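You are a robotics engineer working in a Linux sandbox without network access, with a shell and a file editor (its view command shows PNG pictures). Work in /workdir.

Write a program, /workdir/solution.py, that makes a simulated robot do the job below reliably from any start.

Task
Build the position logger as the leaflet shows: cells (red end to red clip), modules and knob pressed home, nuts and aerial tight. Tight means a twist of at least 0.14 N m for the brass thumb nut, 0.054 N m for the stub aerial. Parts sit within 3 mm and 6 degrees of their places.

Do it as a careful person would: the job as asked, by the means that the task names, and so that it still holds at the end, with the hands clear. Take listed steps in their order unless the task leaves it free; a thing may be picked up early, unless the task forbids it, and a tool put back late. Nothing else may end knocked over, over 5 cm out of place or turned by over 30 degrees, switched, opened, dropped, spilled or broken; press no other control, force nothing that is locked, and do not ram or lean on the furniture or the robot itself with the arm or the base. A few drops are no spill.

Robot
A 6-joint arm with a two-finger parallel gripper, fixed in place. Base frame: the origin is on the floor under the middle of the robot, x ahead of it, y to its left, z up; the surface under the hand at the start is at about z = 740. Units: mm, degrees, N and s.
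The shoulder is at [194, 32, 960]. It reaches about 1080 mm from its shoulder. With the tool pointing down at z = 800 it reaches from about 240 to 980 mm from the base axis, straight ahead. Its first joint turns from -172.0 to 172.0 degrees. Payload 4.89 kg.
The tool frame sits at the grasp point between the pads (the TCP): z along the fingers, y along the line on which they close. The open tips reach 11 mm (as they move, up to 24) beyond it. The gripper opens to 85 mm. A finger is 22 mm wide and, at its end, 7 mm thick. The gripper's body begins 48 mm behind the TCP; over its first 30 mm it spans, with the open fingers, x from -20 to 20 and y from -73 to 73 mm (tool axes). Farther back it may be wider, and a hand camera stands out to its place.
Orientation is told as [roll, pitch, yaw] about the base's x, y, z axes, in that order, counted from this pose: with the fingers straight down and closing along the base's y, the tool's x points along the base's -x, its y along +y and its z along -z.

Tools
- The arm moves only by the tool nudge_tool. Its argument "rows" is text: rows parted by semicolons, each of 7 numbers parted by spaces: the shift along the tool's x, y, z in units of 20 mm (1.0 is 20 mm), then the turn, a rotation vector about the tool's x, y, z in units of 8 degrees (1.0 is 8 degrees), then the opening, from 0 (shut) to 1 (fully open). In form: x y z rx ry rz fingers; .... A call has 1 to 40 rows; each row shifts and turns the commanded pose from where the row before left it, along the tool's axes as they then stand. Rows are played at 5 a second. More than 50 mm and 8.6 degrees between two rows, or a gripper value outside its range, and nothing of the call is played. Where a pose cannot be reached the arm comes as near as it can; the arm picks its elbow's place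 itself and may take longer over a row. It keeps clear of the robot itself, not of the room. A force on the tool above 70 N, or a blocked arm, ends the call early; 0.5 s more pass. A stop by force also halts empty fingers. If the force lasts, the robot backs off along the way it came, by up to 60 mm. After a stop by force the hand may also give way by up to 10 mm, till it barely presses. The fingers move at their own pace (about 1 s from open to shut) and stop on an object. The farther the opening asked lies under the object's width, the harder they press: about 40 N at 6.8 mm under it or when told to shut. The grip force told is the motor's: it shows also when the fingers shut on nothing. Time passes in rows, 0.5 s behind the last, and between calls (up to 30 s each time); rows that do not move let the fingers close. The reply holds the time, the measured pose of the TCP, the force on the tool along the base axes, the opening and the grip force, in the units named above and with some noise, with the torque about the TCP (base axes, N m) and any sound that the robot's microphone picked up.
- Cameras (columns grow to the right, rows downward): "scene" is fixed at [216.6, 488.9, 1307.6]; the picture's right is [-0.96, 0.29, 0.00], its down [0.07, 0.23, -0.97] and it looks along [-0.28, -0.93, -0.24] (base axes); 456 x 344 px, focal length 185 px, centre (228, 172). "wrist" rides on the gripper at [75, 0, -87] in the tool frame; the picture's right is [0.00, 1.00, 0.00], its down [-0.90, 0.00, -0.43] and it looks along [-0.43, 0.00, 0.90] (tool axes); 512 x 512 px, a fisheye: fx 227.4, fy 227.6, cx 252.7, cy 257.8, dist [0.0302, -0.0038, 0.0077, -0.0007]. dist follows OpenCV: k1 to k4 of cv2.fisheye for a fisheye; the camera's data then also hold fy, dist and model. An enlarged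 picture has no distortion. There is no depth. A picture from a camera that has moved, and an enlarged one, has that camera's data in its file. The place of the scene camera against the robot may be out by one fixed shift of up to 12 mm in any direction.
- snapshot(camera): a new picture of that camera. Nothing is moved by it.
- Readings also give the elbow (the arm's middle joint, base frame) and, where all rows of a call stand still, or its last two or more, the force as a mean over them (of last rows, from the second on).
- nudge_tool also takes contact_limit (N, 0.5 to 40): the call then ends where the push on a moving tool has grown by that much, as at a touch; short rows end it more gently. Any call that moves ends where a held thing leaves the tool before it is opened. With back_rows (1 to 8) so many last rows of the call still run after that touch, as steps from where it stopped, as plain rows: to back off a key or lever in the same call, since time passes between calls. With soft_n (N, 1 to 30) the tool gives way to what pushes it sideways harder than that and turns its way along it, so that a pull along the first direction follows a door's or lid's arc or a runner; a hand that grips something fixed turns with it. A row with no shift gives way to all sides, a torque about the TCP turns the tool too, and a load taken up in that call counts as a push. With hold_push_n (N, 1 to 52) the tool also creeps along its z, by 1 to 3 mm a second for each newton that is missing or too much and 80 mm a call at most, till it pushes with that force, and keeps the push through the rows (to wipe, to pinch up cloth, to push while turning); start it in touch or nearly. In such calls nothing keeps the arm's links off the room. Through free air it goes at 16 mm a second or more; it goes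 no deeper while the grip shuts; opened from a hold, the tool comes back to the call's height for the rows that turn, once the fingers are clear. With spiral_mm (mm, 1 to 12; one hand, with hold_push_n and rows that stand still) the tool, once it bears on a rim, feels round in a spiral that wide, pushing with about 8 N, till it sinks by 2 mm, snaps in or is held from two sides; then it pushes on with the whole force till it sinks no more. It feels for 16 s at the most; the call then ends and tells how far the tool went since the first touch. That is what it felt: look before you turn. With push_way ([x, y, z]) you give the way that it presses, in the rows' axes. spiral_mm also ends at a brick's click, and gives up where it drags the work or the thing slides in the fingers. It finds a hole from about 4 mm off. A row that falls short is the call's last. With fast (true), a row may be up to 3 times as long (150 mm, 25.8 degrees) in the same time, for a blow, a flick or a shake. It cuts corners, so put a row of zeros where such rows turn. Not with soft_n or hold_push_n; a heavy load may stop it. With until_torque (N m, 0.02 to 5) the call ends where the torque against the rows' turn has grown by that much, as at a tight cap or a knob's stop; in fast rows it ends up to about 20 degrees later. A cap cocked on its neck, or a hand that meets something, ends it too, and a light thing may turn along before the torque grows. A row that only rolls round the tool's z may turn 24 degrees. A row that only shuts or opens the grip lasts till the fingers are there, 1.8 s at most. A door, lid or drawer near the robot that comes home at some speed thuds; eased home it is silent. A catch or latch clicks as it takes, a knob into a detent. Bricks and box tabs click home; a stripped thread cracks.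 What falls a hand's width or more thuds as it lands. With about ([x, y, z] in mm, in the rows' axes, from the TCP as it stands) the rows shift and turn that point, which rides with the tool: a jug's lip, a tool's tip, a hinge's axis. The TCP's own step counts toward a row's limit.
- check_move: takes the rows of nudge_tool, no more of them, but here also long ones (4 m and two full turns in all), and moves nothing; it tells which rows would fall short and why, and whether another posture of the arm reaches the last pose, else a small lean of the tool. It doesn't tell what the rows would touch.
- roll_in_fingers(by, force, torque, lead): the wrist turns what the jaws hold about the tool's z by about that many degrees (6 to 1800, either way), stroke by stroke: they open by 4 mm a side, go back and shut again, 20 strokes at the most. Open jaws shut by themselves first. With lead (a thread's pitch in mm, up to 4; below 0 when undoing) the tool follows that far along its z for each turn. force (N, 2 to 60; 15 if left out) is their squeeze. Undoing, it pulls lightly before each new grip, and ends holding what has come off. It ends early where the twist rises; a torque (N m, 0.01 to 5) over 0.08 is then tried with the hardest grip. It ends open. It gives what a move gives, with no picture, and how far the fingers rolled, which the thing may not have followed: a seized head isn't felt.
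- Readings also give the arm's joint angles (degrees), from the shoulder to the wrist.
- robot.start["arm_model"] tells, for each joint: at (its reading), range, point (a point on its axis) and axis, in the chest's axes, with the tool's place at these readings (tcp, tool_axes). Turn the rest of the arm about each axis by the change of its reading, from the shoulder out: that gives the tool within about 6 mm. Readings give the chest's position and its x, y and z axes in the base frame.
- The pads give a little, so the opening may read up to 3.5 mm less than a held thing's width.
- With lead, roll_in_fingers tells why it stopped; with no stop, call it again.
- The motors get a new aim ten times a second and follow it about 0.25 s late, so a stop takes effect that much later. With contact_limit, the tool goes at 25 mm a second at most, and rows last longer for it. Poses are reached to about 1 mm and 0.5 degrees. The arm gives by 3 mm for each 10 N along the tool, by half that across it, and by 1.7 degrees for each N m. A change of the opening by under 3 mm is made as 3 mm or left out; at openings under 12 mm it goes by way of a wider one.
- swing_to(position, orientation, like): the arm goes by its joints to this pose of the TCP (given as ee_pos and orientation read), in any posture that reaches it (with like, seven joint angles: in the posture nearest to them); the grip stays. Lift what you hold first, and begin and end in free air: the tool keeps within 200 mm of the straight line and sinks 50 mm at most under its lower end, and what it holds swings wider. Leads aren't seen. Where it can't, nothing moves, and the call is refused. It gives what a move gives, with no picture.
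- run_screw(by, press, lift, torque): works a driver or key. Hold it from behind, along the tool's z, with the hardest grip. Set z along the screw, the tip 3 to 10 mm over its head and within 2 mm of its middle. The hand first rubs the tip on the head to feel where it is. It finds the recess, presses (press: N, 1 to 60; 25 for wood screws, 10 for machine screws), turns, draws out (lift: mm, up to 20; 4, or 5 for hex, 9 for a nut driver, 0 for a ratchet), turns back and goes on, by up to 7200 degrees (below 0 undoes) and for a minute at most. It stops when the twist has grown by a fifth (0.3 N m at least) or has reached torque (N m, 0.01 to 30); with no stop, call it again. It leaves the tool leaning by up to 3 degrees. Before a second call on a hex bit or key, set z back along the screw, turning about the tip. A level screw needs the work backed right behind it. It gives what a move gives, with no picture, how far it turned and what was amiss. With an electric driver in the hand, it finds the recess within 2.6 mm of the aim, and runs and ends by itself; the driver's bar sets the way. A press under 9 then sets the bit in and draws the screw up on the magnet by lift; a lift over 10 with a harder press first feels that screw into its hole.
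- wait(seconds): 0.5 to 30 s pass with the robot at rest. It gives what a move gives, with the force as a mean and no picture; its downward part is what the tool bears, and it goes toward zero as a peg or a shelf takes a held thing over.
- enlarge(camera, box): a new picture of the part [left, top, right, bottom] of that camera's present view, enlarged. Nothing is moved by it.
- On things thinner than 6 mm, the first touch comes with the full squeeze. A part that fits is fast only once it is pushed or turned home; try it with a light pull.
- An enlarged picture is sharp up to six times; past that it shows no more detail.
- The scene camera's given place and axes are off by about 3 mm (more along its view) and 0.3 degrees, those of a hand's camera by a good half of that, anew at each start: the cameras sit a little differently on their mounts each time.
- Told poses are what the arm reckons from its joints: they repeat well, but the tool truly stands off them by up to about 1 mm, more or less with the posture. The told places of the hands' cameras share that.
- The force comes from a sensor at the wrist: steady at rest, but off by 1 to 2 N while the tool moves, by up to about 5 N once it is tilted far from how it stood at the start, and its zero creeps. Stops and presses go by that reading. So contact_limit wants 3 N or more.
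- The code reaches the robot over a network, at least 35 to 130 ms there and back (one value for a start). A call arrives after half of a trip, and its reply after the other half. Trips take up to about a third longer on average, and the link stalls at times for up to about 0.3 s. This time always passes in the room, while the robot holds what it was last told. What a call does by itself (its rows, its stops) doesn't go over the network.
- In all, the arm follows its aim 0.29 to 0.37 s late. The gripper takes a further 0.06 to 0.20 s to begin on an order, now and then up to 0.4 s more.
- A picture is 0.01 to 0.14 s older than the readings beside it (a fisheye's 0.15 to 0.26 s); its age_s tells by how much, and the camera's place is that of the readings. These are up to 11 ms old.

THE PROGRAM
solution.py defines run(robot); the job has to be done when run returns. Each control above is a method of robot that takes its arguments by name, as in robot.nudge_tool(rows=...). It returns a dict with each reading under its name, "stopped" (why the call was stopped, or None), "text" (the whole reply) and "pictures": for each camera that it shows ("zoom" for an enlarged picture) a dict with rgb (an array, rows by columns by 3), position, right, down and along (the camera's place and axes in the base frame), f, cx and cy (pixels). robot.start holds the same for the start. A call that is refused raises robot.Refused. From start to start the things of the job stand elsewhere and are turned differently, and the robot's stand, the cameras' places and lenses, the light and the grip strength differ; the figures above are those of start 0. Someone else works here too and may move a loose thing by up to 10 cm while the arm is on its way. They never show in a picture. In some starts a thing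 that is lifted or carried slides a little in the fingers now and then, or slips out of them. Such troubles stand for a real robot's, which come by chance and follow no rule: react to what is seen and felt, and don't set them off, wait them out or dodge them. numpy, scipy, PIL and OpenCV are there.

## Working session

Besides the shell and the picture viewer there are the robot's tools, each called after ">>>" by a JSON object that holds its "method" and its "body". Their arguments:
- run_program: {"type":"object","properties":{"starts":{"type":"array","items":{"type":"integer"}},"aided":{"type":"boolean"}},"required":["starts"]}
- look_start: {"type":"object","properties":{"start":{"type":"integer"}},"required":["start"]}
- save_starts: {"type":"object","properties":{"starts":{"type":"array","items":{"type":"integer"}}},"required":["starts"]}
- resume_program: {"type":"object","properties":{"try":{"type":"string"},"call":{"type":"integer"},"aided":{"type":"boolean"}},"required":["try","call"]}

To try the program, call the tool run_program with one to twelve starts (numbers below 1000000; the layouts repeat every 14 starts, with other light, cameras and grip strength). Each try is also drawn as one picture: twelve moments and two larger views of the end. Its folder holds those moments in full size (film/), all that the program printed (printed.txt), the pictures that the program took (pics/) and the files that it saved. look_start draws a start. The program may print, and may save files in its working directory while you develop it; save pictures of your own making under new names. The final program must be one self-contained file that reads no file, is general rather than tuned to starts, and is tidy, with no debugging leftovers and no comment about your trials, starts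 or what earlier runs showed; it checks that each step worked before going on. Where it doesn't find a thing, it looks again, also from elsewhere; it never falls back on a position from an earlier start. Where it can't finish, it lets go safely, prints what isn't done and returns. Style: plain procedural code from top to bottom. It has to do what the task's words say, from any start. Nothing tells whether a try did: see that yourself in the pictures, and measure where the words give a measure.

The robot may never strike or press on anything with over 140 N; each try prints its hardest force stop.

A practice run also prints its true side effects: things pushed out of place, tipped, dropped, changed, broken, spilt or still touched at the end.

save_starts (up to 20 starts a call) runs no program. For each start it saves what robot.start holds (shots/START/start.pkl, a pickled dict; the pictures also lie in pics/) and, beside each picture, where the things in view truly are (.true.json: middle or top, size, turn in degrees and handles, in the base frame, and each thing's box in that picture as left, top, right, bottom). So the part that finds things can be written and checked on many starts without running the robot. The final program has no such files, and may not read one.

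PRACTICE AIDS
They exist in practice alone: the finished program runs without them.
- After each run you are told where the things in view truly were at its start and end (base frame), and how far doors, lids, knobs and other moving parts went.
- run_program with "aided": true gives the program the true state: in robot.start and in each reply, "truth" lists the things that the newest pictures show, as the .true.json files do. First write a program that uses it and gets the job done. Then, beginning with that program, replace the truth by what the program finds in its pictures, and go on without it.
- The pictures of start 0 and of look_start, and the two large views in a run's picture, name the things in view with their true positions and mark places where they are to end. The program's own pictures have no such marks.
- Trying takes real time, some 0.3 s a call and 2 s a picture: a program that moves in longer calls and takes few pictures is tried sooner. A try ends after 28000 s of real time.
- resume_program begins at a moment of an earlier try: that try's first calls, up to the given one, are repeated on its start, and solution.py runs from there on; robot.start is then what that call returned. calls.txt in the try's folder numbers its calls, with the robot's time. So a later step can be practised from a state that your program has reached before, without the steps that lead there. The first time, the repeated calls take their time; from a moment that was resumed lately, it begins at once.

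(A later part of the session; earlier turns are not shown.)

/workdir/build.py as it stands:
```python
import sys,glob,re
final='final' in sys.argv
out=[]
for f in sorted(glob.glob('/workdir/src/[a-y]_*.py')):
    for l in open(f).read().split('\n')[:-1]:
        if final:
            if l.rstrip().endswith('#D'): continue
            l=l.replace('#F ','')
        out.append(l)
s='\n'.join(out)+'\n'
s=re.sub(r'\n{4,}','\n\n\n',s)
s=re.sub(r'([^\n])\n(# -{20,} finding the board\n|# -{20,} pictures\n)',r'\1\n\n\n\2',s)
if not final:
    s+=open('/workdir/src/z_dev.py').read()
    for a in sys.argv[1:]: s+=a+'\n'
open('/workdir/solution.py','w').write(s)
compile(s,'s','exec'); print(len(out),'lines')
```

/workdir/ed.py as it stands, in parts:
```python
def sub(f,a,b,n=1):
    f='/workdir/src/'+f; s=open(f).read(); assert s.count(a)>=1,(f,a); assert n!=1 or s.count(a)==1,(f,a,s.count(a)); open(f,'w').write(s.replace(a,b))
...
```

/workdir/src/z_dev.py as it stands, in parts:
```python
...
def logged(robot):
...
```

>>> {"method": "resume_program", "body": {"try": "031_start100", "call": 1211}}

```text
start 100: the program crashed; ended at 1973 s after 0 calls; force stops 0; side effects: none; picture: runs/032_start100/film.png
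truly, at the start (base frame, mm): white pillar middle [379.0, -469.0, 762.0], turned 83.0 degrees; white pillar middle [378.0, -440.0, 762.0], turned 37.0 degrees; white pillar middle [323.0, -401.0, 762.0], turned -145.0 degrees; white pillar middle [326.0, -628.0, 762.0], turned 180.0 degrees; clear cover middle [445.0, -195.0, 774.0], turned 0.0 degrees; yellow lithium cell middle [384.0, -340.0, 759.0], turned -90.0 degrees; yellow lithium cell middle [338.0, -340.0, 759.0], turned 90.0 degrees; compass module middle [464.0, -542.0, 757.0], turned 102.0 degrees; receiver module middle [284.0, -623.0, 748.0], turned 37.0 degrees; radio module middle [435.0, -732.0, 747.0], turned -134.0 degrees; brass thumb nut middle [275.0, -282.0, 750.0], turned -87.0 degrees; brass thumb nut middle [277.0, -432.0, 750.0], turned -89.0 degrees; brass thumb nut middle [318.0, -484.0, 757.0], turned -137.0 degrees; brass thumb nut middle [331.0, -741.0, 747.0], turned -91.0 degrees; black knob middle [267.0, -541.0, 748.0], turned -86.0 degrees; stub aerial middle [327.0, -590.0, 779.0], turned -90.0 degrees
truly, at the end (base frame, mm): white pillar middle [559.0, -505.0, 772.0], turned 127.0 degrees; white pillar middle [560.0, -315.0, 772.0], turned 54.0 degrees; white pillar middle [439.0, -505.0, 772.0], turned -130.0 degrees; white pillar middle [440.0, -315.0, 772.0], turned -136.0 degrees; clear cover middle [500.0, -410.0, 796.0], turned -90.0 degrees; yellow lithium cell middle [545.0, -368.0, 771.0], turned -90.0 degrees; yellow lithium cell middle [545.0, -452.0, 771.0], turned -90.0 degrees; controller module middle [501.0, -352.0, 767.0], turned -90.0 degrees; compass module middle [501.0, -400.0, 766.0], turned -90.0 degrees; receiver module middle [501.0, -434.0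, 768.0], turned -90.0 degrees; radio module middle [501.0, -471.0, 767.0], turned -89.0 degrees; charger module middle [454.0, -352.0, 767.0], turned -90.0 degrees; screen module middle [453.0, -402.0, 766.0], turned -90.0 degrees; encoder module middle [453.0, -455.0, 779.0], turned -90.0 degrees; brass thumb nut middle [559.0, -315.0, 793.0], turned -119.0 degrees; brass thumb nut middle [559.0, -505.0, 793.0], turned -69.0 degrees
Traceback (most recent call last):
  File "solution.py", line 1735, in run
    prepare(robot)
    ~~~~~~~^^^^^^^
  File "solution.py", line 1717, in prepare
    S.robot, S.reading, S.lens = robot, robot.start, robot.start["pictures"]["wrist"]
                                                     ~~~~~~~~~~~~~~~~~~~~~~~^^^^^^^^^
KeyError: 'wrist'
```

```bash
cd /workdir && cat src/z_dev.py && cat src/i_job.py
```

```text
# ---------------------------------------------------------------- DEV ONLY
import pickle, time, os
np.set_printoptions(precision=2, suppress=True, linewidth=200)
DEV = types.SimpleNamespace(out=None, calls=0, pics=0, t0=time.time(), log=[])
RESUME, LAST_STEP, NO_OVERHEAD = None, 99, False


def note(*args, keep=None):
    if DEV.out is None:
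        DEV.out = open("out.txt", "w")
    tag = ""
    if keep and len(keep) == 2:
        views, pose = keep
        m, ims = S.models[pose.kind], []
        for view in views:
            c = project(view, pose.middle); half = min((m.radius + 10) * view["f"] / np.linalg.norm(pose.middle - view["eye"]), 256); k = 150 / half
            im = cv2.warpAffine(view["rgb"][:, :, ::-1].copy(), np.array([[k, 0, 150 - k * c[0]], [0, k, 150 - k * c[1]]]), (300, 300), flags=cv2.INTER_CUBIC)
            e = visible(m, unit(view["eye"] - pose.middle) @ pose.axes)[1] > 0
            for p in ((project(view, m.edges[e] @ pose.axes.T + pose.origin) - c) * k + 150)[::2]:
                cv2.circle(im, (int(p[0] * 4), int(p[1] * 4)), 3, (255, 0, 255), -1, cv2.LINE_AA, 2)
            ims.append(im)
        DEV.pics += 1; tag = f"[o{DEV.pics:03d}]"
        cv2.imwrite(f"o{DEV.pics:03d}.jpg", np.hstack(ims))
        DEV.log.append((DEV.calls, args[0], [{k: v for k, v in view.items() if k not in ("rgb", "colours")} for view in views], vars(pose).copy(), S.held and vars(S.held).copy(), measured()))
    elif keep:
        cv2.imwrite(f"map{DEV.calls}.png", np.clip((S.heights[::-1] - 735) * 3, 0, 255).astype(np.uint8))
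    if args[0] in ("END", "TROUBLE"):
        pickle.dump(DEV.log, open("fits.pkl", "wb"))
    print(f"{DEV.calls} {S.reading['time']:.0f}s", *[f"{a:.2f}" if isinstance(a, (float, np.floating)) else a for a in args], tag, file=DEV.out, flush=True)


def describe(p):
    return f"{p.kind} {on_board(p.middle).round(1)} tilt {angle(p.axes[:, 2], Z):.0f} s{p.score:.0f} e{p.edge:.2f} c{p.colour:.2f} lead {p.lead:.0f}"


def state(tag, point):
    r = S.reading
    extra = [l[:110] for l in r["text"].split("\n") if l.startswith(("heard", "stopped", "the tool went", "fingers rolled"))]
    note("  ", tag, (measured()[0] - point) @ S.board_axes, "F", r["ft_force"], "gap", r["finger_gap"], *[l for l in extra if "changed by as much" not in l])


def logged(robot):
    class Proxy:
        start, Refused = robot.start, robot.Refused

        def __getattr__(self, name):
            def call(**kw):
                DEV.calls += 1
                r = getattr(robot, name)(**kw)
                if "ee_pos" in r and (r["stopped"] and "as much as was asked" not in r["stopped"] and "spiral_mm" not in kw or "heard" in r["text"] and "snap" not in r["text"]):
                    note("!!", name, r["stopped"], [l for l in r["text"].split("\n") if "heard" in l], on_board(np.array(r["ee_pos"])), r["ft_force"], r["finger_gap"])
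                if "ee_pos" in r and name == "nudge_tool" and len(kw) == 1 and "out of reach" not in r["text"] and not r["stopped"] and np.linalg.norm(S.point - r["ee_pos"]) > 4:
                    note("!! off", S.point - r["ee_pos"], r["joint angles"])
                return r
            return call
    return Proxy()


KEEP = "out_of_reach mount camera_shift camera_axes board board_origin board_axes white_balance loose fitted clutter lens point axes opening".split()


def checkpoint(done):
    note("STEP", done, STEPS[done][0], f"real {time.time() - DEV.t0:.0f}")
    kept = {k: getattr(S, k) for k in KEEP}
    kept["lens"] = {k: v for k, v in S.lens.items() if k != "rgb"}
    kept["clutter"] = cv2.imencode(".png", S.clutter.astype(np.uint16))[1]
    pickle.dump((kept, DEV.calls), open(f"step{done}.pkl", "wb"))
    pickle.dump(DEV.log, open("fits.pkl", "wb"))
    return done <= LAST_STEP


def resume():
    if not RESUME:
        return 0
    kept, DEV.calls = pickle.load(open(f"/workdir/runs/{RESUME[0]}/step{RESUME[1]}.pkl", "rb"))
    kept["clutter"] = cv2.imdecode(kept["clutter"], -1).astype(np.float32)
    vars(S).update(kept)
    S.last_moved, S.survey_due = None, not S.loose
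    update_heights()
    return RESUME[1]


# ---------------------------------------------------------------- fitting the parts
COVER_LEVEL = BOARD + 24
SEATS = ([("cell", (u - 33, v, 770.5)) for u, v in CELL_SEATS]
         + [(name, (u, v, BOARD)) for name, (u, v, *_) in PADS.items()]
         + [("pillar", (u, v, BOARD)) for u, v in STUDS]
         + [("cover", (0, 0, COVER_LEVEL))]
         + [("nut", (u, v, COVER_LEVEL + 3)) for u, v in STUDS]
         + [("aerial", (*AERIAL_POST, 787)), ("knob", (*PADS["encoder"][:2], 788.3))])
# The seats lie a little off the printed frames, by which the board is measured.
STEPS = [(kind, np.add(seat, (-0.2, -0.4, 0))) for kind, seat in SEATS]
# A part's height above its seat at the first touch, its greatest height once it has entered, and the push to enter.
ENTRIES = {"cell": (17, 14, 12), "pillar": (35, 12, 6), "cover": (15, 7.5, 6), "nut": (8, 6.7, 8),
           "aerial": (7.5, 6.2, 8), "knob": (10.5, 7, 12), **{name: (10, 7, 12) for name in PADS}}
# Lead of the thread in mm, and the twist to tighten it to in N m.
THREADS = {"nut": (0.8, 0.22), "aerial": (0.7, 0.08)}
SLIP_ON = ("pillar", "cover")
# Seconds after which a step is not tried again.
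PATIENCE = 1800


def hover(point, axes):
    """Brings the held part just over its seat; returns the tool's place for the seated part."""
    rise = (ENTRIES[S.held.kind][0] + 3) * Z
    travel(point + rise, axes)
    slide, turn = slide_in_fingers()
    if turn:
        raise Trouble("the part has turned in the fingers")
    point = point + slide * Z
    if approach(point + rise, axes, 4, 5) > 6:
        raise Trouble("the part met something above its seat")
    trim(np.r_[point[:2], max(S.point[2], (point + rise)[2])], axes)
    return point


def load():
    """The weight that hangs on the tool at rest."""
    return -act("wait", seconds=1.5)["ft_force"][2]


def enter(point, axes):
    """Sets the held part on its seat under a light push, feeling round for the opening unless it has clearly gone in.

    A part that seems too high gets a light pull: if that meets resistance, it is in and has slid in the fingers."""
    kind = S.held.kind
    _, entered, force = ENTRIES[kind]
    for _ in range(2):
        point = hover(point, axes)
        own_weight, S.snapped = load(), False
        on_the_rim = touch_down(point, axes) > entered - 1 and not S.snapped
        state(f"touch w{own_weight:.2f}", point)  #D
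        push(force, 4, **dict(spiral_mm=4 if kind in SLIP_ON else 3) if on_the_rim else {})
        state("spiral" if on_the_rim else "light", point)  #D
        S.dev_point = point  #D
        if S.snapped or measured()[0][2] - point[2] < entered:
            return
        push(1)
        shift(4 * Z, 1)
        if load() > own_weight + 1.3:
            state("HOLDS", point)  #D
            push(force)
            return
        state("free", point)  #D
    raise Trouble(f"the {kind} did not enter its seat")


def press_with_fingertips(kind, seat, axes):
    """Presses on the top of a part with the shut fingers."""
    top = 9.1 * Z + 33 * S.board_axes[:, 0] if kind == "cell" else S.models[kind].corners[:, 2].max() * Z
    point = world(*seat) + top + fingertip(0) * Z
    travel(point + (ENTRIES[kind][0] + 12) * Z, axes)
    set_opening(0)
    if S.reading["finger_gap"] > 3:
        raise Trouble("the fingers did not shut")
    touch_down(point, axes)
    state("tips touch", point)  #D
    push(48, 12)
    state("tips push", point)  #D
    push(1)
    shift(10 * Z, 5)


def press_home(kind, seat, axes):
    """Presses a cell, a module or the knob that has entered its seat until it snaps."""
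    for force in (20, 32):
        if not S.snapped:
            push(force)
            state(f"push {force}", S.dev_point)  #D
    push(1)
    state("unload", S.dev_point)  #D
    let_go()
    if not S.snapped:
        press_with_fingertips(kind, seat, axes)


def tighten(kind):
    """Turns the nut or the aerial that is between the fingers until it is tight."""
    lead, torque = THREADS[kind]
    for _ in range(5):
        text = act("roll_in_fingers", by=1800, lead=lead, torque=torque)["text"]
        S.point, S.axes = measured()
        S.opening = S.reading["finger_gap"]
        note("roll", on_board(S.point), S.opening, [l for l in text.split("\n") if "roll" in l or "twist" in l or "heard" in l or "stopped" in l])  #D
        if "torque asked" in text:
            shift(8 * Z, 4)
            return
        if "nothing" in text:
            break
    raise Trouble(f"the {kind} did not come tight")


def screw_on(kind, point, axes):
    """Tightens a nut or the aerial that stands on its thread, taking it lower first if it has slid in the fingers."""
    push(1)
    state("unload", S.dev_point)  #D
    width, too_high = S.held.width, S.point[2] - point[2] - ENTRIES[kind][1]
    release()
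    if too_high > 0:
        set_opening(width + PLAY)
        approach(S.point - (too_high + 1.5) * Z, axes, 2, 5)
        state("lower", point)  #D
    tighten(kind)


def in_seat(kind, seat):
    return placed(kind, S.board_axes @ rot(Y, 90 * (kind == "cell")), world(*seat))


def misplacement(part, goal):
    """How far a part stands from the goal sideways and upward, and how far it is turned."""
    turned = angle(part.axes.T, goal.axes.T)[2 if part.kind in ROUND_GRIPS else 0:].max()
    return np.linalg.norm((part.middle - goal.middle)[:2]), (part.middle - goal.middle)[2], turned


def seated(kind, seat):
    """Looks whether a part of this kind is in its seat; the clear cover is told by its handle."""
    goal = handle_of(in_seat(kind, seat)) if kind == "cover" else in_seat(kind, seat)
    views = close_views(goal.middle + 6 * Z * (kind == "cover"), 44)
    seen = refine(goal.kind, views, goal.axes, goal.middle)
    aside, above, turned = misplacement(seen, goal)
    note("seated", kind, (seen.middle - goal.middle) @ S.board_axes, "turned", turned, "edge", seen.edge, "col", seen.colour, "snap", S.snapped, keep=(views, seen))  #D
    return seen.edge > 0.3 and aside < 4.5 and abs(above) < 3 and turned < 6


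def has_entered(part, seat):
    """Whether a loose part already stands some way in its seat; a threaded one stays upright only if it has taken."""
    aside, above, turned = misplacement(part, in_seat(part.kind, seat))
    low_enough = part.kind in THREADS or above < (3 if part.kind in SLIP_ON else ENTRIES[part.kind][1])
    return aside < 4.5 and turned < 10 and low_enough


def put_in(part, seat):
    """Brings a part one step nearer to its seat; returns whether it should be in by now."""
    kind, plan = part.kind, plan_seating(part, seat)
    if not plan:
        stand_up(part)
        return False
    grasp, point, axes = plan
    if has_entered(part, seat):
        note("has entered")  #D
        if kind in THREADS:
            reach_for(grasp)
            tighten(kind)
        elif kind not in SLIP_ON:
            press_with_fingertips(kind, seat, axes)
        return True
    pick(part, grasp)
    enter(point, axes)
    if kind in THREADS:
        screw_on(kind, point, axes)
    elif kind in SLIP_ON:
        push(1)
        let_go()
    else:
        press_home(kind, seat, axes)
    return True


def fit(kind, seat):
    """Works on one step of the leaflet; returns whether it is done."""
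    if S.board_looks is None:
        board_tile()
    S.last_moved = tidied(find(kind, seat))
    if not put_in(S.last_moved, seat):
        return False
    if not seated(kind, seat):
        raise Trouble(f"the {kind} is not in its seat")
    S.loose = [part for part in S.loose if part is not S.last_moved]
    S.fitted.append(in_seat(kind, seat))
    S.board_looks, S.failed_grasps, S.out_of_reach = None, [], []
    update_heights()
    return True


def persist(work, *arguments):
    """Repeats a piece of work until it is done, freeing the hand after each trouble; returns whether it got done."""
    troubles, hand_free, deadline = 0, True, S.reading["time"] + PATIENCE
    while troubles < 12 and S.reading["time"] < deadline:
        try:
            if not hand_free:
                free_the_hand()
            hand_free = True
            if work(*arguments):
                return True
        except (Trouble, ValueError) as trouble:
            print(f"Trying again: {trouble}")
            note("TROUBLE", trouble)  #D
            troubles, hand_free = troubles + 1, False
    return False


def withdraw():
    """Leaves the hand empty and well above the work."""
    with suppress(Trouble):
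        free_the_hand()
    with suppress(Trouble):
        shift(max(920 - S.point[2], 0) * Z, 20)
    with suppress(Trouble):  #D
        look(world(0, 0, BOARD), 300, S.board[3] + 90, 15, 150)  #D


def prepare(robot):
    S.robot, S.reading, S.lens = robot, robot.start, robot.start["pictures"]["wrist"]
    S.point, S.axes = measured()
    S.opening, S.held, S.snapped = FULL_OPENING, None, False
    S.last_moved, S.board_looks, S.survey_due = None, None, True
    S.failed_grasps, S.out_of_reach, S.way_back = [], [], []
    S.mount, S.camera_shift = np.zeros(6), S.lens["position"] - S.point - S.axes @ CAMERA
    S.camera_axes = np.array([S.lens["right"], S.lens["down"], S.lens["along"]]) @ S.axes
    S.paints = {name: paint_table(palette) for name, palette in PAINTS.items()}
    S.models = {kind: build_model(solids) for kind, solids in SOLIDS.items()}
    S.kinds, S.loose, S.fitted = [kind for kind, _ in STEPS], [], []
    S.kit = kit_heights()
    S.board_area = grown((S.kit >= BOARD) & rectangle(0, 0, 240, 170), 5)
    S.clutter = np.clip(TABLE + 1.1 * (GRID_V - LEAFLET_FOOT), 812, 1020).astype(np.float32)
    update_heights()


def run(robot):
    robot = logged(robot)  #D
    prepare(robot)
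    done = 0
    done = resume()  #D
    if done or persist(locate_board):  #D
    #F if persist(locate_board):
        while done < len(STEPS) and checkpoint(done) and persist(fit, *STEPS[done]):  #D
        #F while done < len(STEPS) and persist(fit, *STEPS[done]):
            done += 1
    withdraw()
    note("END", done)  #D
    if done < len(STEPS):
        print("Not done:", ", ".join(kind for kind, _ in STEPS[done:]))
    else:
        print("The position logger is built.")
```

```bash
cd /workdir && cat src/h_handling.py && ls runs/031_start100/*.pkl && tail -40 runs/031_start100/out.txt | cut -c1-240
```

```text
# ---------------------------------------------------------------- planning a grasp
# Diameter, and the stretch of its axis, by which a round part is held.
ROUND_GRIPS = {"cell": (18.3, 20, 44), "pillar": (10.5, 0, 24), "nut": (19.1, 5, 14), "knob": (17.2, 0, 16),
               "aerial": (13.3, 0, 24)}
# How far the tips reach past the middle of that stretch when the part goes to its seat, the first choice first.
SEATING_DEPTHS = {"cell": (6, 4), "pillar": (3, -2), "nut": (5, 3), "knob": (3.5, 0), "aerial": (7.5, 5),
                  "cover": (8, 6)}
SKEWS = [(a, b) for a in (-20, -10, 0, 10, 20) for b in (-20, -10, 0, 10, 20) if np.hypot(a, b) < 23]
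YAWS = rot(Z, np.arange(0, 360, 15))


def grip_lines(kind, seating):
    """The ways to close on a part: direction, width, middle and half of the line that the pads bear on, cost."""
    if kind == "cover":
        return [(way, 14, np.array([*HANDLE, 19]), 27 * X, 0) for way in (Y, -Y)]
    if kind in PADS:
        _, _, width, depth, _ = PADS[kind]
        return ([(way, depth, 11.15 * Z, width / 2 * X, 0) for way in (Y, -Y)]
                + [(way, width, 11.15 * Z, depth / 2 * Y, 2 if seating else 0.3) for way in (X, -X)]
                + [(way, PLUGS[kind], 5 * Z, 4 * Z, 1.5) for way in (X, -X) if not seating])
    diameter, low, high = ROUND_GRIPS[kind]
    lines = [(way, diameter, (low + high) / 2 * Z, (high - low) / 2 * Z, 0) for way in YAWS @ Y]
    by_the_ends = not seating and kind in ("pillar", "nut", "knob")
    return lines + [(way, high, high / 2 * Z, 4 * X, 3) for way in (Z, -Z)] * by_the_ends


def chosen(grasps, which):
    return types.SimpleNamespace(**{name: values[which] for name, values in vars(grasps).items()})


def way_out(axes):
    """The most upward direction in the plane of the pads."""
    return unit(Z - axes[..., 1] * axes[..., 2:, 1])


def grasps_along(part, grip_line, skew, pitch, depth, aside):
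    """Grasps on one grip line: pitched about the closing direction, reaching past its middle, and set off to the side.

    axes and point are the tool's pose in the part's frame once it is held. With a skew the
    fingers meet the part at that slant, and turn it as they shut."""
    closing, width, middle, half, cost = grip_line
    along = rot(closing, pitch) @ (-Z if abs(closing[2]) < 0.5 else X)
    across = np.cross(closing, along)
    twist = skew[0] * unit(half) + skew[1] * np.cross(closing, unit(half))
    slant = Rotation.from_rotvec(twist, degrees=True).as_matrix()
    lean, slope = angle(along @ (part.axes @ slant).T, -Z), abs((part.axes @ slant @ closing)[2])
    lines = (np.linspace(-1, 1, 21)[:, None] * half + np.array([closing, -closing])[:, None] * width / 2) @ slant
    overlap = np.where(abs(lines @ across.T - aside) < 10, depth - lines @ along.T, 0)
    covered = (overlap > 0.8).mean(1).min(0) * 2 * np.linalg.norm(half)
    cost += (lean / 35)**2 + 12 * slope**2 + abs(aside) / 5 + (depth.max() - depth) / 8 + np.hypot(*skew) / 6
    cost += np.maximum(14 - covered, 0) / 4 + 3 * np.maximum(2.8 - overlap.max(1).min(0), 0)
    keep = (lean < 64) & (slope < 0.62) & (covered > 4)
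    if width == PLUGS.get(part.kind):
        deepest = middle[2] + along[:, 2] * depth + across[:, 2] * aside + 11 * abs(across[:, 2])
        keep &= (along[:, 2] > 0) & (deepest < 9.3)
    axes = np.stack([across, np.broadcast_to(closing, along.shape), along], -1)[keep]
    offset = (along * (depth - fingertip(width))[:, None] + across * aside[:, None])[keep]
    span = max(width, 2 * abs(lines @ closing).max())
    grasps = types.SimpleNamespace(axes=axes, point=middle + offset, cost=cost[keep],
                                   tool_axes=part.axes @ slant @ axes,
                                   tool_point=part.origin + (middle + offset @ slant.T) @ part.axes.T,
                                   width=np.full(len(axes), float(width)), span=np.full(len(axes), float(span)))
    tips = finger_points(span, TIGHT_PLAY, FINGER[[0, 20]])
    grasps = chosen(grasps, lowest_over(S.heights, tips, grasps.tool_point, grasps.tool_axes) > 0)
    return chosen(grasps, reachable(grasps.tool_point, grasps.tool_axes))


def room_round(grasps):
    """The clearance of the grasps with the usual and with the least opening, and whether anything stands close by."""
    points, axes, span = grasps.tool_point, grasps.tool_axes, grasps.span
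    rooms = [np.minimum(gauge(points, axes, span), gauge(points + 10 * way_out(axes), axes, span))
             for gauge in (clearance, tight_clearance)]
    return *rooms, lowest_over(S.wide_heights, finger_points(span), points, axes) < 0


def possible_grasps(part, seating, skews=((0, 0),)):
    """The grasps by which a part can be taken where it lies, the best first."""
    if seating:
        pitches = (-90, 90) if part.kind == "cell" else (0,)
        depths = SEATING_DEPTHS.get(part.kind, (7.2, 5.2, 3.3))
        shifts = (0, -4, 4) if part.kind in (*PADS, "cell") else (0,)
    else:
        pitches, depths, shifts = np.arange(0, 360, 7.5), (7, 5, 3, 2, 1, 0, -1, -3, -5, -7), np.arange(-12, 13, 3)
    choices = [grid.ravel() for grid in np.meshgrid(pitches, depths, shifts)]
    update_heights(without=part)
    families = [vars(grasps_along(part, line, skew, *choices))
                for line in grip_lines(part.kind, seating) for skew in skews]
    grasps = types.SimpleNamespace(**{name: np.concatenate([each[name] for each in families]) for name in families[0]})
    grasps = chosen(grasps, np.argsort(grasps.cost)[:20000])
    points, axes = grasps.tool_point, grasps.tool_axes
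    batches = np.array_split(np.arange(len(points)), 20)
    room, tight, crowded = np.hstack([room_round(chosen(grasps, batch)) for batch in batches])
    grasps.opening = grasps.span + np.where(room > 0, PLAY, TIGHT_PLAY)
    grasps.cost += 4 * (room <= 0) + np.maximum(2.5 - np.where(room > 0, room, tight), 0)
    grasps.cost += 0.6 * crowded + effort(points, axes) / 250
    for point, turned in S.failed_grasps:
        grasps.cost += 8 * np.exp(-np.sum((points - point)**2, 1) / 200 - np.sum((axes - turned)**2, (1, 2)) / 0.3)
    update_heights()
    order = np.argsort(grasps.cost)
    return chosen(grasps, order[room[order] > 0.8] if seating else order[tight[order] > 0])


def plan_seating(part, seat):
    """A grasp, and the tool's pose at the seat, that put the part in with the tool upright; None if there is none."""
    if part.kind not in ("cell", "cover") and angle(part.axes[:, 2], Z) > 12:
        return None
    turns = YAWS if part.kind in ROUND_GRIPS else YAWS[:1]
    goals = S.board_axes @ rot(Y, 90 * (part.kind == "cell")) @ turns
    grasps = possible_grasps(part, True)
    which, goal = np.nonzero((goals[None] @ grasps.axes[:, None])[..., 2, 2] < -0.999)
    grasps = chosen(grasps, which)
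    points, axes = world(*seat) + np.einsum("nij,nj->ni", goals[goal], grasps.point), goals[goal] @ grasps.axes
    update_heights(without=part)
    good = reachable(points, axes) & (clearance(points, axes, grasps.width) > 1)
    crowded = lowest_over(S.wide_heights, finger_points(grasps.width), points, axes) < 0
    update_heights()
    if not good.any():
        return None
    best = np.where(good, grasps.cost + 0.4 * crowded + abs(posture(points, axes)[0][:, 5]) / 150, np.inf).argmin()
    return chosen(grasps, best), points[best], axes[best]


def free_spots():
    """A few open places on the tray, well within reach."""
    bare = (S.near_heights == TRAY) & rectangle(0, -55, 590, 270)
    room = cv2.distanceTransform(bare.astype(np.uint8), cv2.DIST_L2, 5)
    reach = np.linalg.norm(world(GRID_U, GRID_V, 0)[..., :2] - SHOULDER[:2], axis=-1)
    merit = np.minimum(room, 36) - abs(reach - 650) / 40 - np.maximum(reach - 800, 0) / 4 - 100 * (room < 14)
    spots = []
    for _ in range(6):
        cell = np.unravel_index(merit.argmax(), merit.shape)
        spots.append(world(GRID_U[cell], GRID_V[cell], TRAY))
        merit[np.hypot(GRID_U - GRID_U[cell], GRID_V - GRID_V[cell]) < 45] = -np.inf
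    return np.array(spots)


def plan_setting_down(kind, grasps):
    """The grasp, and the tool's pose at a free spot, that leave the part as nearly upright as can be; and their cost.

    A module that lay on its face is let go on its edge, a few mm up if the fingers need the room,
    so that it tips onto its plug."""
    model, leans = S.models[kind], np.arange(-60, 61, 7.5)
    level = rot(Y, leans) @ DOWN
    ups = np.einsum("gij,lj->gli", grasps.axes, level[:, 2])
    tcp_height = np.einsum("gli,gi->gl", ups, grasps.point) - (ups @ model.corners.T).min(-1)
    fingers, body = (finger_points(grasps.width) @ level[:, 2].T).min(1), (BODY @ level[:, 2].T).min(0)
    room = tcp_height + np.minimum(fingers, body - 2)
    tilt = abs(angle(ups, Z) - 90 * (kind == "cell"))
    cost = np.interp(tilt, [0, 7.5, 16, 30, 82, 90, 100, 120, 180], [0, 2.5, 5, 14, 16, 18, 26, 32, 50])
    drop = np.maximum(1.6 - room, 0) * ((tilt > 60) & (room > -8) & (kind in PADS))
    cost += grasps.cost[:, None] + (leans / 35)**2 + np.maximum(3 - room, 0) / 2 + 1000 * (room + drop < 1.3)
    spots = free_spots()
    rank, yaw = (grid.ravel() for grid in np.mgrid[:len(spots), :len(YAWS)])
    for g, lean in zip(*np.unravel_index(np.argsort(cost, axis=None)[:400], cost.shape)):
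        grasp, axes = chosen(grasps, g), YAWS[yaw] @ level[lean]
        points = spots[rank] + axes @ ((grasp.point - model.middle) @ grasp.axes)
        points[:, 2] = spots[0, 2] + tcp_height[g, lean] + drop[g, lean]
        good = reachable(points, axes) & (clearance(points, axes, grasp.width) > 1)
        if good.any():
            joints = posture(points, axes)[0]
            outward = (axes @ grasp.axes[2] * unit((points - SHOULDER) * [1, 1, 0])).sum(1)
            awkward = 25 * rank + abs(joints[:, 5]) / 3 + abs(joints[:, 4] - 90) / 3
            awkward += 150 * abs(outward + 0.2) * (tilt[g, lean] > 25)
            best = np.where(good, awkward, np.inf).argmin()
            note("set down: tilt", tilt[g, lean], "lean", leans[lean], "room", room[g, lean], "at", on_board(spots[rank[best]]))  #D
            return cost[g, lean], grasp, points[best], axes[best]
    return None


def tidied(part):
    """The part's pose with a slight tilt taken as none, and a round part's y axis level."""
    axes = part.axes
    if part.kind == "pillar" and axes[2, 2] < 0:
        axes = axes @ rot(X, 180)
    if angle(axes[:, 2], Z) < 4:
        axes = rot(Z, heading(axes[:, 0]))
    if part.kind in ROUND_GRIPS:
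        axes = frames(axes[:, 2])
    model = S.models[part.kind]
    sunk = -height_over(S.support[0], (model.corners - model.middle) @ axes.T + part.middle).min()
    part.middle = part.middle + np.clip(sunk, 0, 2) * Z
    part.axes, part.origin = axes, part.middle - axes @ model.middle
    return part


# ---------------------------------------------------------------- taking and leaving parts
def reach_for(grasp):
    """Brings the open fingers round a part."""
    point, axes = grasp.tool_point, grasp.tool_axes
    out = way_out(axes)
    travel(point + 16 * out, axes, grasp.opening)
    if approach(point + 16 * out, axes, 4, 6) > 3 or approach(point + 0.5 * out, axes, 4, 6) > 2.2:
        state("met", point)  #D
        raise Trouble("the fingers met something on their way down")
    trim(point, axes)


def pick(part, grasp):
    point, axes = grasp.tool_point, grasp.tool_axes
    note("pick lean", angle(axes[:, 2], -Z), "width", grasp.width, "opening", grasp.opening, "cost", grasp.cost, "grasp", grasp.point)  #D
    S.failed_grasps.append((point, axes))
    reach_for(grasp)
    error = (measured()[0] - point) @ axes * [1, 0, 1]
    set_opening(0)
    note("gap", S.reading["finger_gap"], "F", S.reading["ft_force"])  #D
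    if not grasp.width - 4 < S.reading["finger_gap"] < grasp.span + 2:
        raise Trouble("the fingers did not close on the part")
    S.failed_grasps.pop()
    S.held = placed(part.kind, grasp.axes.T, -grasp.point @ grasp.axes - error)
    S.held.width, S.held.taken_at = grasp.width, (point, axes)
    S.loose = [other for other in S.loose if other is not part]
    update_heights()
    shift(9 * way_out(axes), 3)


def in_hand():
    point, axes = measured()
    return placed(S.held.kind, axes @ S.held.axes, point + axes @ S.held.origin)


def slide_in_fingers():
    """Looks at the held part and puts its place in the fingers right; returns how far it has slid out and turned.

    A pillar, in the fingers' shade, and the clear cover do not show well enough for this."""
    if S.held.kind in ("pillar", "cover"):
        return 0, 0
    (point, axes), expected = measured(), in_hand()
    lens = dict(S.lens, eye=point + axes @ CAMERA, axes=S.camera_axes @ axes.T)
    half = min(int((S.models[expected.kind].radius + 14) * 1.75), 150)
    view = calibrated(zoom(project(lens, expected.middle), half))
    across = np.cross(axes[:, 1], unit(expected.middle - view["eye"]))
    freedom = np.array([[*across, 0, 0, 0], [*axes[:, 1] / 4, 0, 0, 0], [0, 0, 0, *axes[:, 1]]])
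    seen = refine(expected.kind, [view], expected.axes, expected.middle, freedom, masked=False)
    aside = (seen.middle - expected.middle) @ across
    turn = Rotation.from_matrix(seen.axes @ expected.axes.T).as_rotvec(degrees=True) @ axes[:, 1]
    note("in hand", expected.kind, "slide", aside, "y", (seen.middle - expected.middle) @ axes[:, 1], "turn", turn, "edge", seen.edge, "gap", S.reading["finger_gap"], keep=([view], seen))  #D
    slide = aside / (across @ axes[:, 2]) * (abs(aside) > 1.8 and seen.edge > 0.25)
    turn *= abs(turn) > 8 and seen.edge > 0.4
    S.held.axes = rot(Y, turn) @ S.held.axes
    S.held.origin = (expected.middle - point) @ axes + slide * Z - S.held.axes @ S.models[expected.kind].middle
    return slide, turn


def release():
    """Counts the held part as loose again, where it is now."""
    S.last_moved, S.held = in_hand(), None
    S.loose.append(S.last_moved)
    update_heights()


def let_go():
    """Opens the fingers just enough and rises."""
    width = S.held.width
    release()
    set_opening(width + PLAY)
    shift(8 * Z, 4)


def set_down():
    """Leaves the held part at a free spot, as nearly upright as can be, or the cover where it came from."""
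    for tries_left in (4, 3, 2, 1, 0):
        grasp = types.SimpleNamespace(axes=S.held.axes.T[None], point=-(S.held.origin @ S.held.axes)[None],
                                      width=np.array([S.held.width]), cost=np.zeros(1))
        plan = S.held.kind != "cover" and plan_setting_down(S.held.kind, grasp)
        point, axes = plan[2:] if plan else S.held.taken_at
        try:
            travel(point + 8 * Z, axes)
        except OutOfReach:
            if tries_left:
                continue
            point, axes = np.r_[S.point[:2], TABLE], S.axes
        if any(slide_in_fingers()) and tries_left:
            continue
        height = touch_down(point, axes)
        note("down", height, S.reading["stopped"] and "touch", S.reading["ft_force"])  #D
        if height < 8 or not tries_left:
            break
        u, v, _ = on_board(in_hand().middle)
        S.clutter[rectangle(u, v, 40, 40)] = TRAY + height
        update_heights()
    let_go()


def stand_up(part):
    """Moves a part that cannot go straight to its seat to a free spot, turning it upright as far as the hand can."""
    twins = [part]
    if part.kind == "pillar" and part.axes[2, 2] < 0.5:
        twins.append(placed("pillar", part.axes @ rot(X, 180), 2 * part.middle - part.origin))
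    plans = []
    for twin in twins:
        part.axes, part.origin = twin.axes, twin.origin
        grasps = possible_grasps(part, False)
        if grasps.cost.min(initial=99) > 4:
            grasps = possible_grasps(part, False, SKEWS)
        plan = len(grasps.cost) and plan_setting_down(part.kind, chosen(grasps, slice(3000)))
        plans += [plan] if plan else []
    if not plans:
        raise Trouble(f"the {part.kind} cannot be taken where it lies")
    pick(part, min(plans, key=lambda plan: plan[0])[1])
    set_down()


def free_the_hand():
    """After trouble: backs off upward, and sets down what is still held."""
    S.point, S.axes = measured()
    if not S.held:
        set_opening(max(S.opening, S.reading["finger_gap"] + PLAY * (S.opening == 0)))
    with suppress(OutOfReach):
        shift((6 if S.held else 12) * Z, 3)
    S.point, S.axes = measured()
    if S.held:
        set_down()


runs/031_start100/fits.pkl
runs/031_start100/step0.pkl
runs/031_start100/step1.pkl
runs/031_start100/step10.pkl
runs/031_start100/step11.pkl
runs/031_start100/step12.pkl
runs/031_start100/step13.pkl
runs/031_start100/step14.pkl
runs/031_start100/step15.pkl
runs/031_start100/step16.pkl
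runs/031_start100/step2.pkl
runs/031_start100/step3.pkl
runs/031_start100/step4.pkl
runs/031_start100/step5.pkl
runs/031_start100/step6.pkl
runs/031_start100/step7.pkl
runs/031_start100/step8.pkl
runs/031_start100/step9.pkl
1325 2038s !! off [-0.1  0.1  6.2] [-109.5, 29.9, 0.0, 133.1, 132.4, 35.7, 53.7] 
1325 2039s TROUBLE the arm fell short 
1327 2041s !! short out of reach, approached as far as the arm can: row 2 (row 2: the arm would meet the robot's body; short by 4.0 mm and 0.0 degrees) [-109.5, 29.4, 0.0, 133.1, 131.9, 35.7, 53.8] 
1328 2041s !! off [ 0.1  0.1 10.4] [-109.5, 30.3, 0.0, 133.0, 132.8, 35.7, 53.7] 
1328 2042s TROUBLE the arm fell short 
1330 2044s !! short out of reach, approached as far as the arm can: row 2 (row 2: the arm would meet the robot's body; short by 3.0 mm and 0.0 degrees) [-109.4, 29.4, 0.0, 133.1, 132.0, 35.7, 53.8] 
1331 2044s !! off [0.  0.4 5.8] [-109.4, 30.0, 0.0, 133.0, 132.5, 35.7, 53.7] 
1331 2046s TROUBLE the arm fell short 
1333 2048s !! short out of reach, approached as far as the arm can: row 2 (row 2: the arm would meet the robot's body; short by 4.0 mm and 0.0 degrees) [-109.4, 29.4, 0.0, 133.1, 131.9, 35.7, 53.8] 
1334 2048s !! off [ 0.2 -0.3 10.4] [-109.4, 30.4, 0.0, 133.0, 132.8, 35.7, 53.7] 
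1334 2049s TROUBLE the arm fell short 
1336 2051s !! short out of reach, approached as far as the arm can: row 2 (row 2: the arm would meet the robot's body; short by 4.0 mm and 0.0 degrees) [-109.4, 29.6, 0.0, 133.0, 132.2, 35.7, 53.8] 
1337 2051s !! off [ 0.  -0.2  7.9] [-109.4, 30.4, 0.0, 133.0, 132.8, 35.7, 53.8] 
1338 2053s !! short out of reach, approached as far as the arm can: row 1 (row 1: the arm would meet the robot's body; short by 14.0 mm and 0.0 degrees) [-109.5, 29.7, 0.0, 133.0, 132.1, 35.8, 53.7] 
1339 2053s !! off [ 1.2   1.   28.39] [-109.6, 32.2, 0.0, 132.8, 134.3, 35.8, 53.5] 
1340 2054s !! check 0 16 would fall short: row 1, 2 (row 1: the arm would meet the robot's body; short by 19.0 mm and 0.0 degrees; another posture of the arm reaches the last  [-65.   5. 100. 105.  90. -64.] 
1341 2054s !! check 90 16 would fall short: row 1 (row 1: the arm would meet the robot's body; short by 19.0 mm and 0.0 degrees; another posture of the arm reaches the last pos [-65.   5. 100. 105.  90. -64.] 
1342 2054s !! check 180 17 would fall short: row 1 (row 1: the arm would meet the robot's body; short by 19.0 mm and 0.0 degrees; another posture of the arm reaches the last pos [-65.   5. 100. 105.  90. -64.] 
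1343 2054s !! check 0 15 would fall short: row 1 (row 1: the arm would meet the robot's body; short by 19.0 mm and 0.0 degrees; another posture of the arm reaches the last pos [-53.  16.  74.  81. 102. -52.] 
1344 2054s !! check 90 15 would fall short: row 1 (row 1: the arm would meet the robot's body; short by 19.0 mm and 0.0 degrees; another posture of the arm reaches the last pos [-53.  16.  74.  81. 102. -52.] 
1345 2054s !! check 180 19 would fall short: row 1 (row 1: the arm would meet the robot's body; short by 19.0 mm and 0.0 degrees; another posture of the arm reaches the last pos [-53.  16.  74.  81. 102. -52.] 
1346 2054s !! check 0 14 would fall short: row 1 (row 1: the arm would meet the robot's body; short by 19.0 mm and 0.0 degrees; another posture of the arm reaches the last pos [-46.  30.  72.  84. 108. -43.] 
1347 2054s !! check 90 14 would fall short: row 1 (row 1: the arm would meet the robot's body; short by 19.0 mm and 0.0 degrees; another posture of the arm reaches the last pos [-46.  30.  72.  84. 108. -43.] 
1348 2054s !! check 180 18 would fall short: row 1 (row 1: the arm would meet the robot's body; short by 19.0 mm and 0.0 degrees; another posture of the arm reaches the last pos [-46.  30.  72.  84. 108. -43.] 
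1349 2054s !! check 0 17 would fall short: row 1, 2 (row 1: the arm would meet the robot's body; short by 19.0 mm and 0.0 degrees; another posture of the arm reaches the last  [-74.   4. 117. 126.  76. -73.] 
1350 2054s !! check 90 17 would fall short: row 1 (row 1: the arm would meet the robot's body; short by 19.0 mm and 0.0 degrees; another posture of the arm reaches the last pos [-74.   4. 117. 126.  76. -73.] 
1351 2054s !! check 180 17 would fall short: row 1 (row 1: the arm would meet the robot's body; short by 19.0 mm and 0.0 degrees; another posture of the arm reaches the last pos [-74.   4. 117. 126.  76. -73.] 
1352 2054s !! check 0 21 would fall short: row 1, 2 (row 1: the arm would meet the robot's body; short by 19.0 mm and 0.0 degrees; another posture of the arm reaches the last  [ -59.   16.   93.  110.   95. -104.] 
1353 2054s !! check 90 21 would fall short: row 1 (row 1: the arm would meet the robot's body; short by 19.0 mm and 0.0 degrees; another posture of the arm reaches the last pos [ -59.   16.   93.  110.   95. -104.] 
1354 2054s !! check 180 21 would fall short: row 1 (row 1: the arm would meet the robot's body; short by 19.0 mm and 0.0 degrees; another posture of the arm reaches the last pos [ -59.   16.   93.  110.   95. -104.] 
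1355 2054s !! check 0 9 would fall short: row 1 (row 1: the arm would meet the robot's body; short by 19.0 mm and 0.0 degrees; another posture of the arm reaches the last pos [-54.  31.  76.  87.  93.  -9.] 
1356 2054s !! check 90 13 would fall short: row 1 (row 1: the arm would meet the robot's body; short by 19.0 mm and 0.0 degrees; another posture of the arm reaches the last pos [-54.  31.  76.  87.  93.  -9.] 
1357 2054s !! check 180 17 would fall short: row 1 (row 1: the arm would meet the robot's body; short by 19.0 mm and 0.0 degrees; another posture of the arm reaches the last pos [-54.  31.  76.  87.  93.  -9.] 
1358 2054s !! check 0 10 would fall short: row 1 (row 1: the arm would meet the robot's body; short by 19.0 mm and 0.0 degrees; another posture of the arm reaches the last pos [-58.   9. 113. 127.  89. -13.] 
1359 2054s !! check 90 12 would fall short: row 1 (row 1: the arm would meet the robot's body; short by 19.0 mm and 0.0 degrees; another posture of the arm reaches the last pos [-58.   9. 113. 127.  89. -13.] 
1360 2054s !! check 180 16 would fall short: row 1 (row 1: the arm would meet the robot's body; short by 19.0 mm and 0.0 degrees; another posture of the arm reaches the last pos [-58.   9. 113. 127.  89. -13.] 
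1361 2054s !! check 0 17 would fall short: row 1, 2 (row 1: the arm would meet the robot's body; short by 19.0 mm and 0.0 degrees; another posture of the arm reaches the last  [-72.  -1. 102. 102.  86. -72.] 
1362 2054s !! check 90 17 would fall short: row 1 (row 1: the arm would meet the robot's body; short by 19.0 mm and 0.0 degrees; another posture of the arm reaches the last pos [-72.  -1. 102. 102.  86. -72.] 
1363 2054s !! check 180 17 would fall short: row 1 (row 1: the arm would meet the robot's body; short by 19.0 mm and 0.0 degrees; another posture of the arm reaches the last pos [-72.  -1. 102. 102.  86. -72.] 
1363 2054s END 16 
```

```bash
cd /workdir && python - <<'E'
from ed import *
sub('z_dev.py','''def logged(robot):
    class Proxy:
        start, Refused = robot.start, robot.Refused
''','''def logged(robot):
    first = dict(robot.start)
    if "wrist" not in first.get("pictures", {}):
        first["pictures"] = robot.snapshot(camera="wrist")["pictures"]

    class Proxy:
        start, Refused = first, robot.Refused
''')
E
python build.py 'RESUME=("031_start100",16)' 'NO_OVERHEAD=True' 'LAST_STEP=16' && tail -4 solution.py; grep -n "STEP 16" runs/031_start100/out.txt; sed -n '/STEP 16/,+25p' runs/031_start100/out.txt | cut -c1-220
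```

```text
1752 lines
    return RESUME[1]
RESUME=("031_start100",16)
NO_OVERHEAD=True
LAST_STEP=16
232:1212 1973s STEP 16 nut real 2716 
1212 1973s STEP 16 nut real 2716 
1224 1985s identify [  22.13 -222.64  750.07] nut [  22.2 -222.4  749.9] tilt 90 s567 e0.49 c1.57 lead 251 [o082]
1224 1985s set down: tilt 0.00 lean -30.00 room 1.65 at [-152.  -31.  750.] 
1224 1985s pick lean 59.66 width 19.10 opening 27.10 cost 6.84 grasp [-14.15   0.    28.01] 
1233 2000s gap 18.70 F [3.5, 3.4, 2.9] 
1234 2002s set down: tilt 0.00 lean -30.00 room 2.21 at [-152.  -31.  750.] 
1235 2002s !! check 0 11 would fall short: row 1 (row 1: the arm would meet the robot's body; short by 27.0 mm and 0.0 degrees; another posture of the arm reaches the last pos [-50.  28. 146. 204.  88.  -4.] 
1236 2002s !! check 90 17 would fall short: row 1 (row 1: the arm would meet the robot's body; short by 27.0 mm and 0.0 degrees; another posture of the arm reaches the last pos [-50.  28. 146. 204.  88.  -4.] 
1237 2002s !! check 180 23 would fall short: row 1 (row 1: the arm would meet the robot's body; short by 26.0 mm and 0.0 degrees; another posture of the arm reaches the last pos [-50.  28. 146. 204.  88.  -4.] 
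1237 2002s set down: tilt 0.00 lean -30.00 room 2.21 at [-152.  -31.  750.] 
1238 2002s !! check 0 11 would fall short: row 1 (row 1: the arm would meet the robot's body; short by 27.0 mm and 0.0 degrees; another posture of the arm reaches the last pos [-39.  28. 140. 193. 107.  33.] 
1239 2002s !! check 90 17 would fall short: row 1 (row 1: the arm would meet the robot's body; short by 27.0 mm and 0.0 degrees; another posture of the arm reaches the last pos [-39.  28. 140. 193. 107.  33.] 
1240 2002s !! check 180 23 would fall short: row 1 (row 1: the arm would meet the robot's body; short by 26.0 mm and 0.0 degrees; another posture of the arm reaches the last pos [-39.  28. 140. 193. 107.  33.] 
1240 2002s set down: tilt 0.00 lean -30.00 room 2.21 at [-152.  -31.  750.] 
1241 2002s !! check 0 13 would fall short: row 1, 2 (row 1: the arm would meet the robot's body; short by 28.0 mm and 0.0 degrees; another posture of the arm reaches the last  [-61.  25. 147. 193.  69. -42.] 
1242 2002s !! check 90 16 would fall short: row 1 (row 1: the arm would meet the robot's body; short by 27.0 mm and 0.0 degrees; another posture of the arm reaches the last pos [-61.  25. 147. 193.  69. -42.] 
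1243 2002s !! check 180 22 would fall short: row 1 (row 1: the arm would meet the robot's body; short by 26.0 mm and 0.0 degrees; another posture of the arm reaches the last pos [-61.  25. 147. 193.  69. -42.] 
1243 2002s set down: tilt 0.00 lean -30.00 room 2.21 at [-152.  -31.  750.] 
1244 2002s !! check 0 12 would fall short: row 1 (row 1: the arm would meet the robot's body; short by 27.0 mm and 0.0 degrees; another posture of the arm reaches the last pos [-33.  27. 130. 167. 118.  70.] 
1245 2002s !! check 90 17 would fall short: row 1 (row 1: the arm would meet the robot's body; short by 27.0 mm and 0.0 degrees; another posture of the arm reaches the last pos [-33.  27. 130. 167. 118.  70.] 
1246 2002s !! check 180 23 would fall short: row 1 (row 1: the arm would meet the robot's body; short by 26.0 mm and 0.0 degrees; another posture of the arm reaches the last pos [-33.  27. 130. 167. 118.  70.] 
1246 2002s set down: tilt 0.00 lean -30.00 room 2.21 at [-152.  -31.  750.] 
1247 2002s !! check 0 18 would fall short: row 1, 2 (row 1: the arm would meet the robot's body; short by 27.0 mm and 0.0 degrees; another posture of the arm reaches the last  [-66.  21. 140. 166.  60. -79.] 
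1248 2002s !! check 90 18 would fall short: row 1 (row 1: the arm would meet the robot's body; short by 27.0 mm and 0.0 degrees; another posture of the arm reaches the last pos [-66.  21. 140. 166.  60. -79.] 
1249 2002s !! check 180 22 would fall short: row 1 (row 1: the arm would meet the robot's body; short by 27.0 mm and 0.0 degrees; another posture of the arm reaches the last pos [-66.  21. 140. 166.  60. -79.] 
1250 2002s in hand nut slide -0.41 y 0.31 turn 1.25 edge 0.42 gap 18.70 [o083]
```

>>> {"method": "resume_program", "body": {"try": "031_start100", "call": 1211}}

```text
start 100: the program ran to its end; ended at 2346 s after 150 calls; force stops 0; side effects: none; picture: runs/033_start100/film.png
truly, at the start (base frame, mm): white pillar middle [379.0, -469.0, 762.0], turned 83.0 degrees; white pillar middle [378.0, -440.0, 762.0], turned 37.0 degrees; white pillar middle [323.0, -401.0, 762.0], turned -145.0 degrees; white pillar middle [326.0, -628.0, 762.0], turned 180.0 degrees; clear cover middle [445.0, -195.0, 774.0], turned 0.0 degrees; yellow lithium cell middle [384.0, -340.0, 759.0], turned -90.0 degrees; yellow lithium cell middle [338.0, -340.0, 759.0], turned 90.0 degrees; compass module middle [464.0, -542.0, 757.0], turned 102.0 degrees; receiver module middle [284.0, -623.0, 748.0], turned 37.0 degrees; radio module middle [435.0, -732.0, 747.0], turned -134.0 degrees; brass thumb nut middle [275.0, -282.0, 750.0], turned -87.0 degrees; brass thumb nut middle [277.0, -432.0, 750.0], turned -89.0 degrees; brass thumb nut middle [318.0, -484.0, 757.0], turned -137.0 degrees; brass thumb nut middle [331.0, -741.0, 747.0], turned -91.0 degrees; black knob middle [267.0, -541.0, 748.0], turned -86.0 degrees; stub aerial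 middle [327.0, -590.0, 779.0], turned -90.0 degrees
truly, at the end (base frame, mm): white pillar middle [560.0, -506.0, 772.0], turned 127.0 degrees; white pillar middle [561.0, -315.0, 772.0], turned 54.0 degrees; white pillar middle [440.0, -505.0, 772.0], turned -130.0 degrees; white pillar middle [440.0, -315.0, 772.0], turned -136.0 degrees; clear cover middle [500.0, -410.0, 796.0], turned -90.0 degrees; yellow lithium cell middle [546.0, -368.0, 771.0], turned -90.0 degrees; yellow lithium cell middle [546.0, -452.0, 771.0], turned -90.0 degrees; controller module middle [502.0, -352.0, 767.0], turned -90.0 degrees; compass module middle [502.0, -401.0, 766.0], turned -90.0 degrees; receiver module middle [502.0, -435.0, 768.0], turned -90.0 degrees; radio module middle [502.0, -471.0, 767.0], turned -89.0 degrees; charger module middle [454.0, -353.0, 767.0], turned -90.0 degrees; screen module middle [454.0, -403.0, 766.0], turned -90.0 degrees; encoder module middle [454.0, -455.0, 779.0], turned -90.0 degrees; brass thumb nut middle [275.0, -282.0, 750.0], turned -87.0 degrees; brass thumb nut middle [440.0, -505.0, 793.0], turned 175.0 degrees
Trying again: the arm finds no way there
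Trying again: the nut did not enter its seat
Not done: nut, aerial, knob
```

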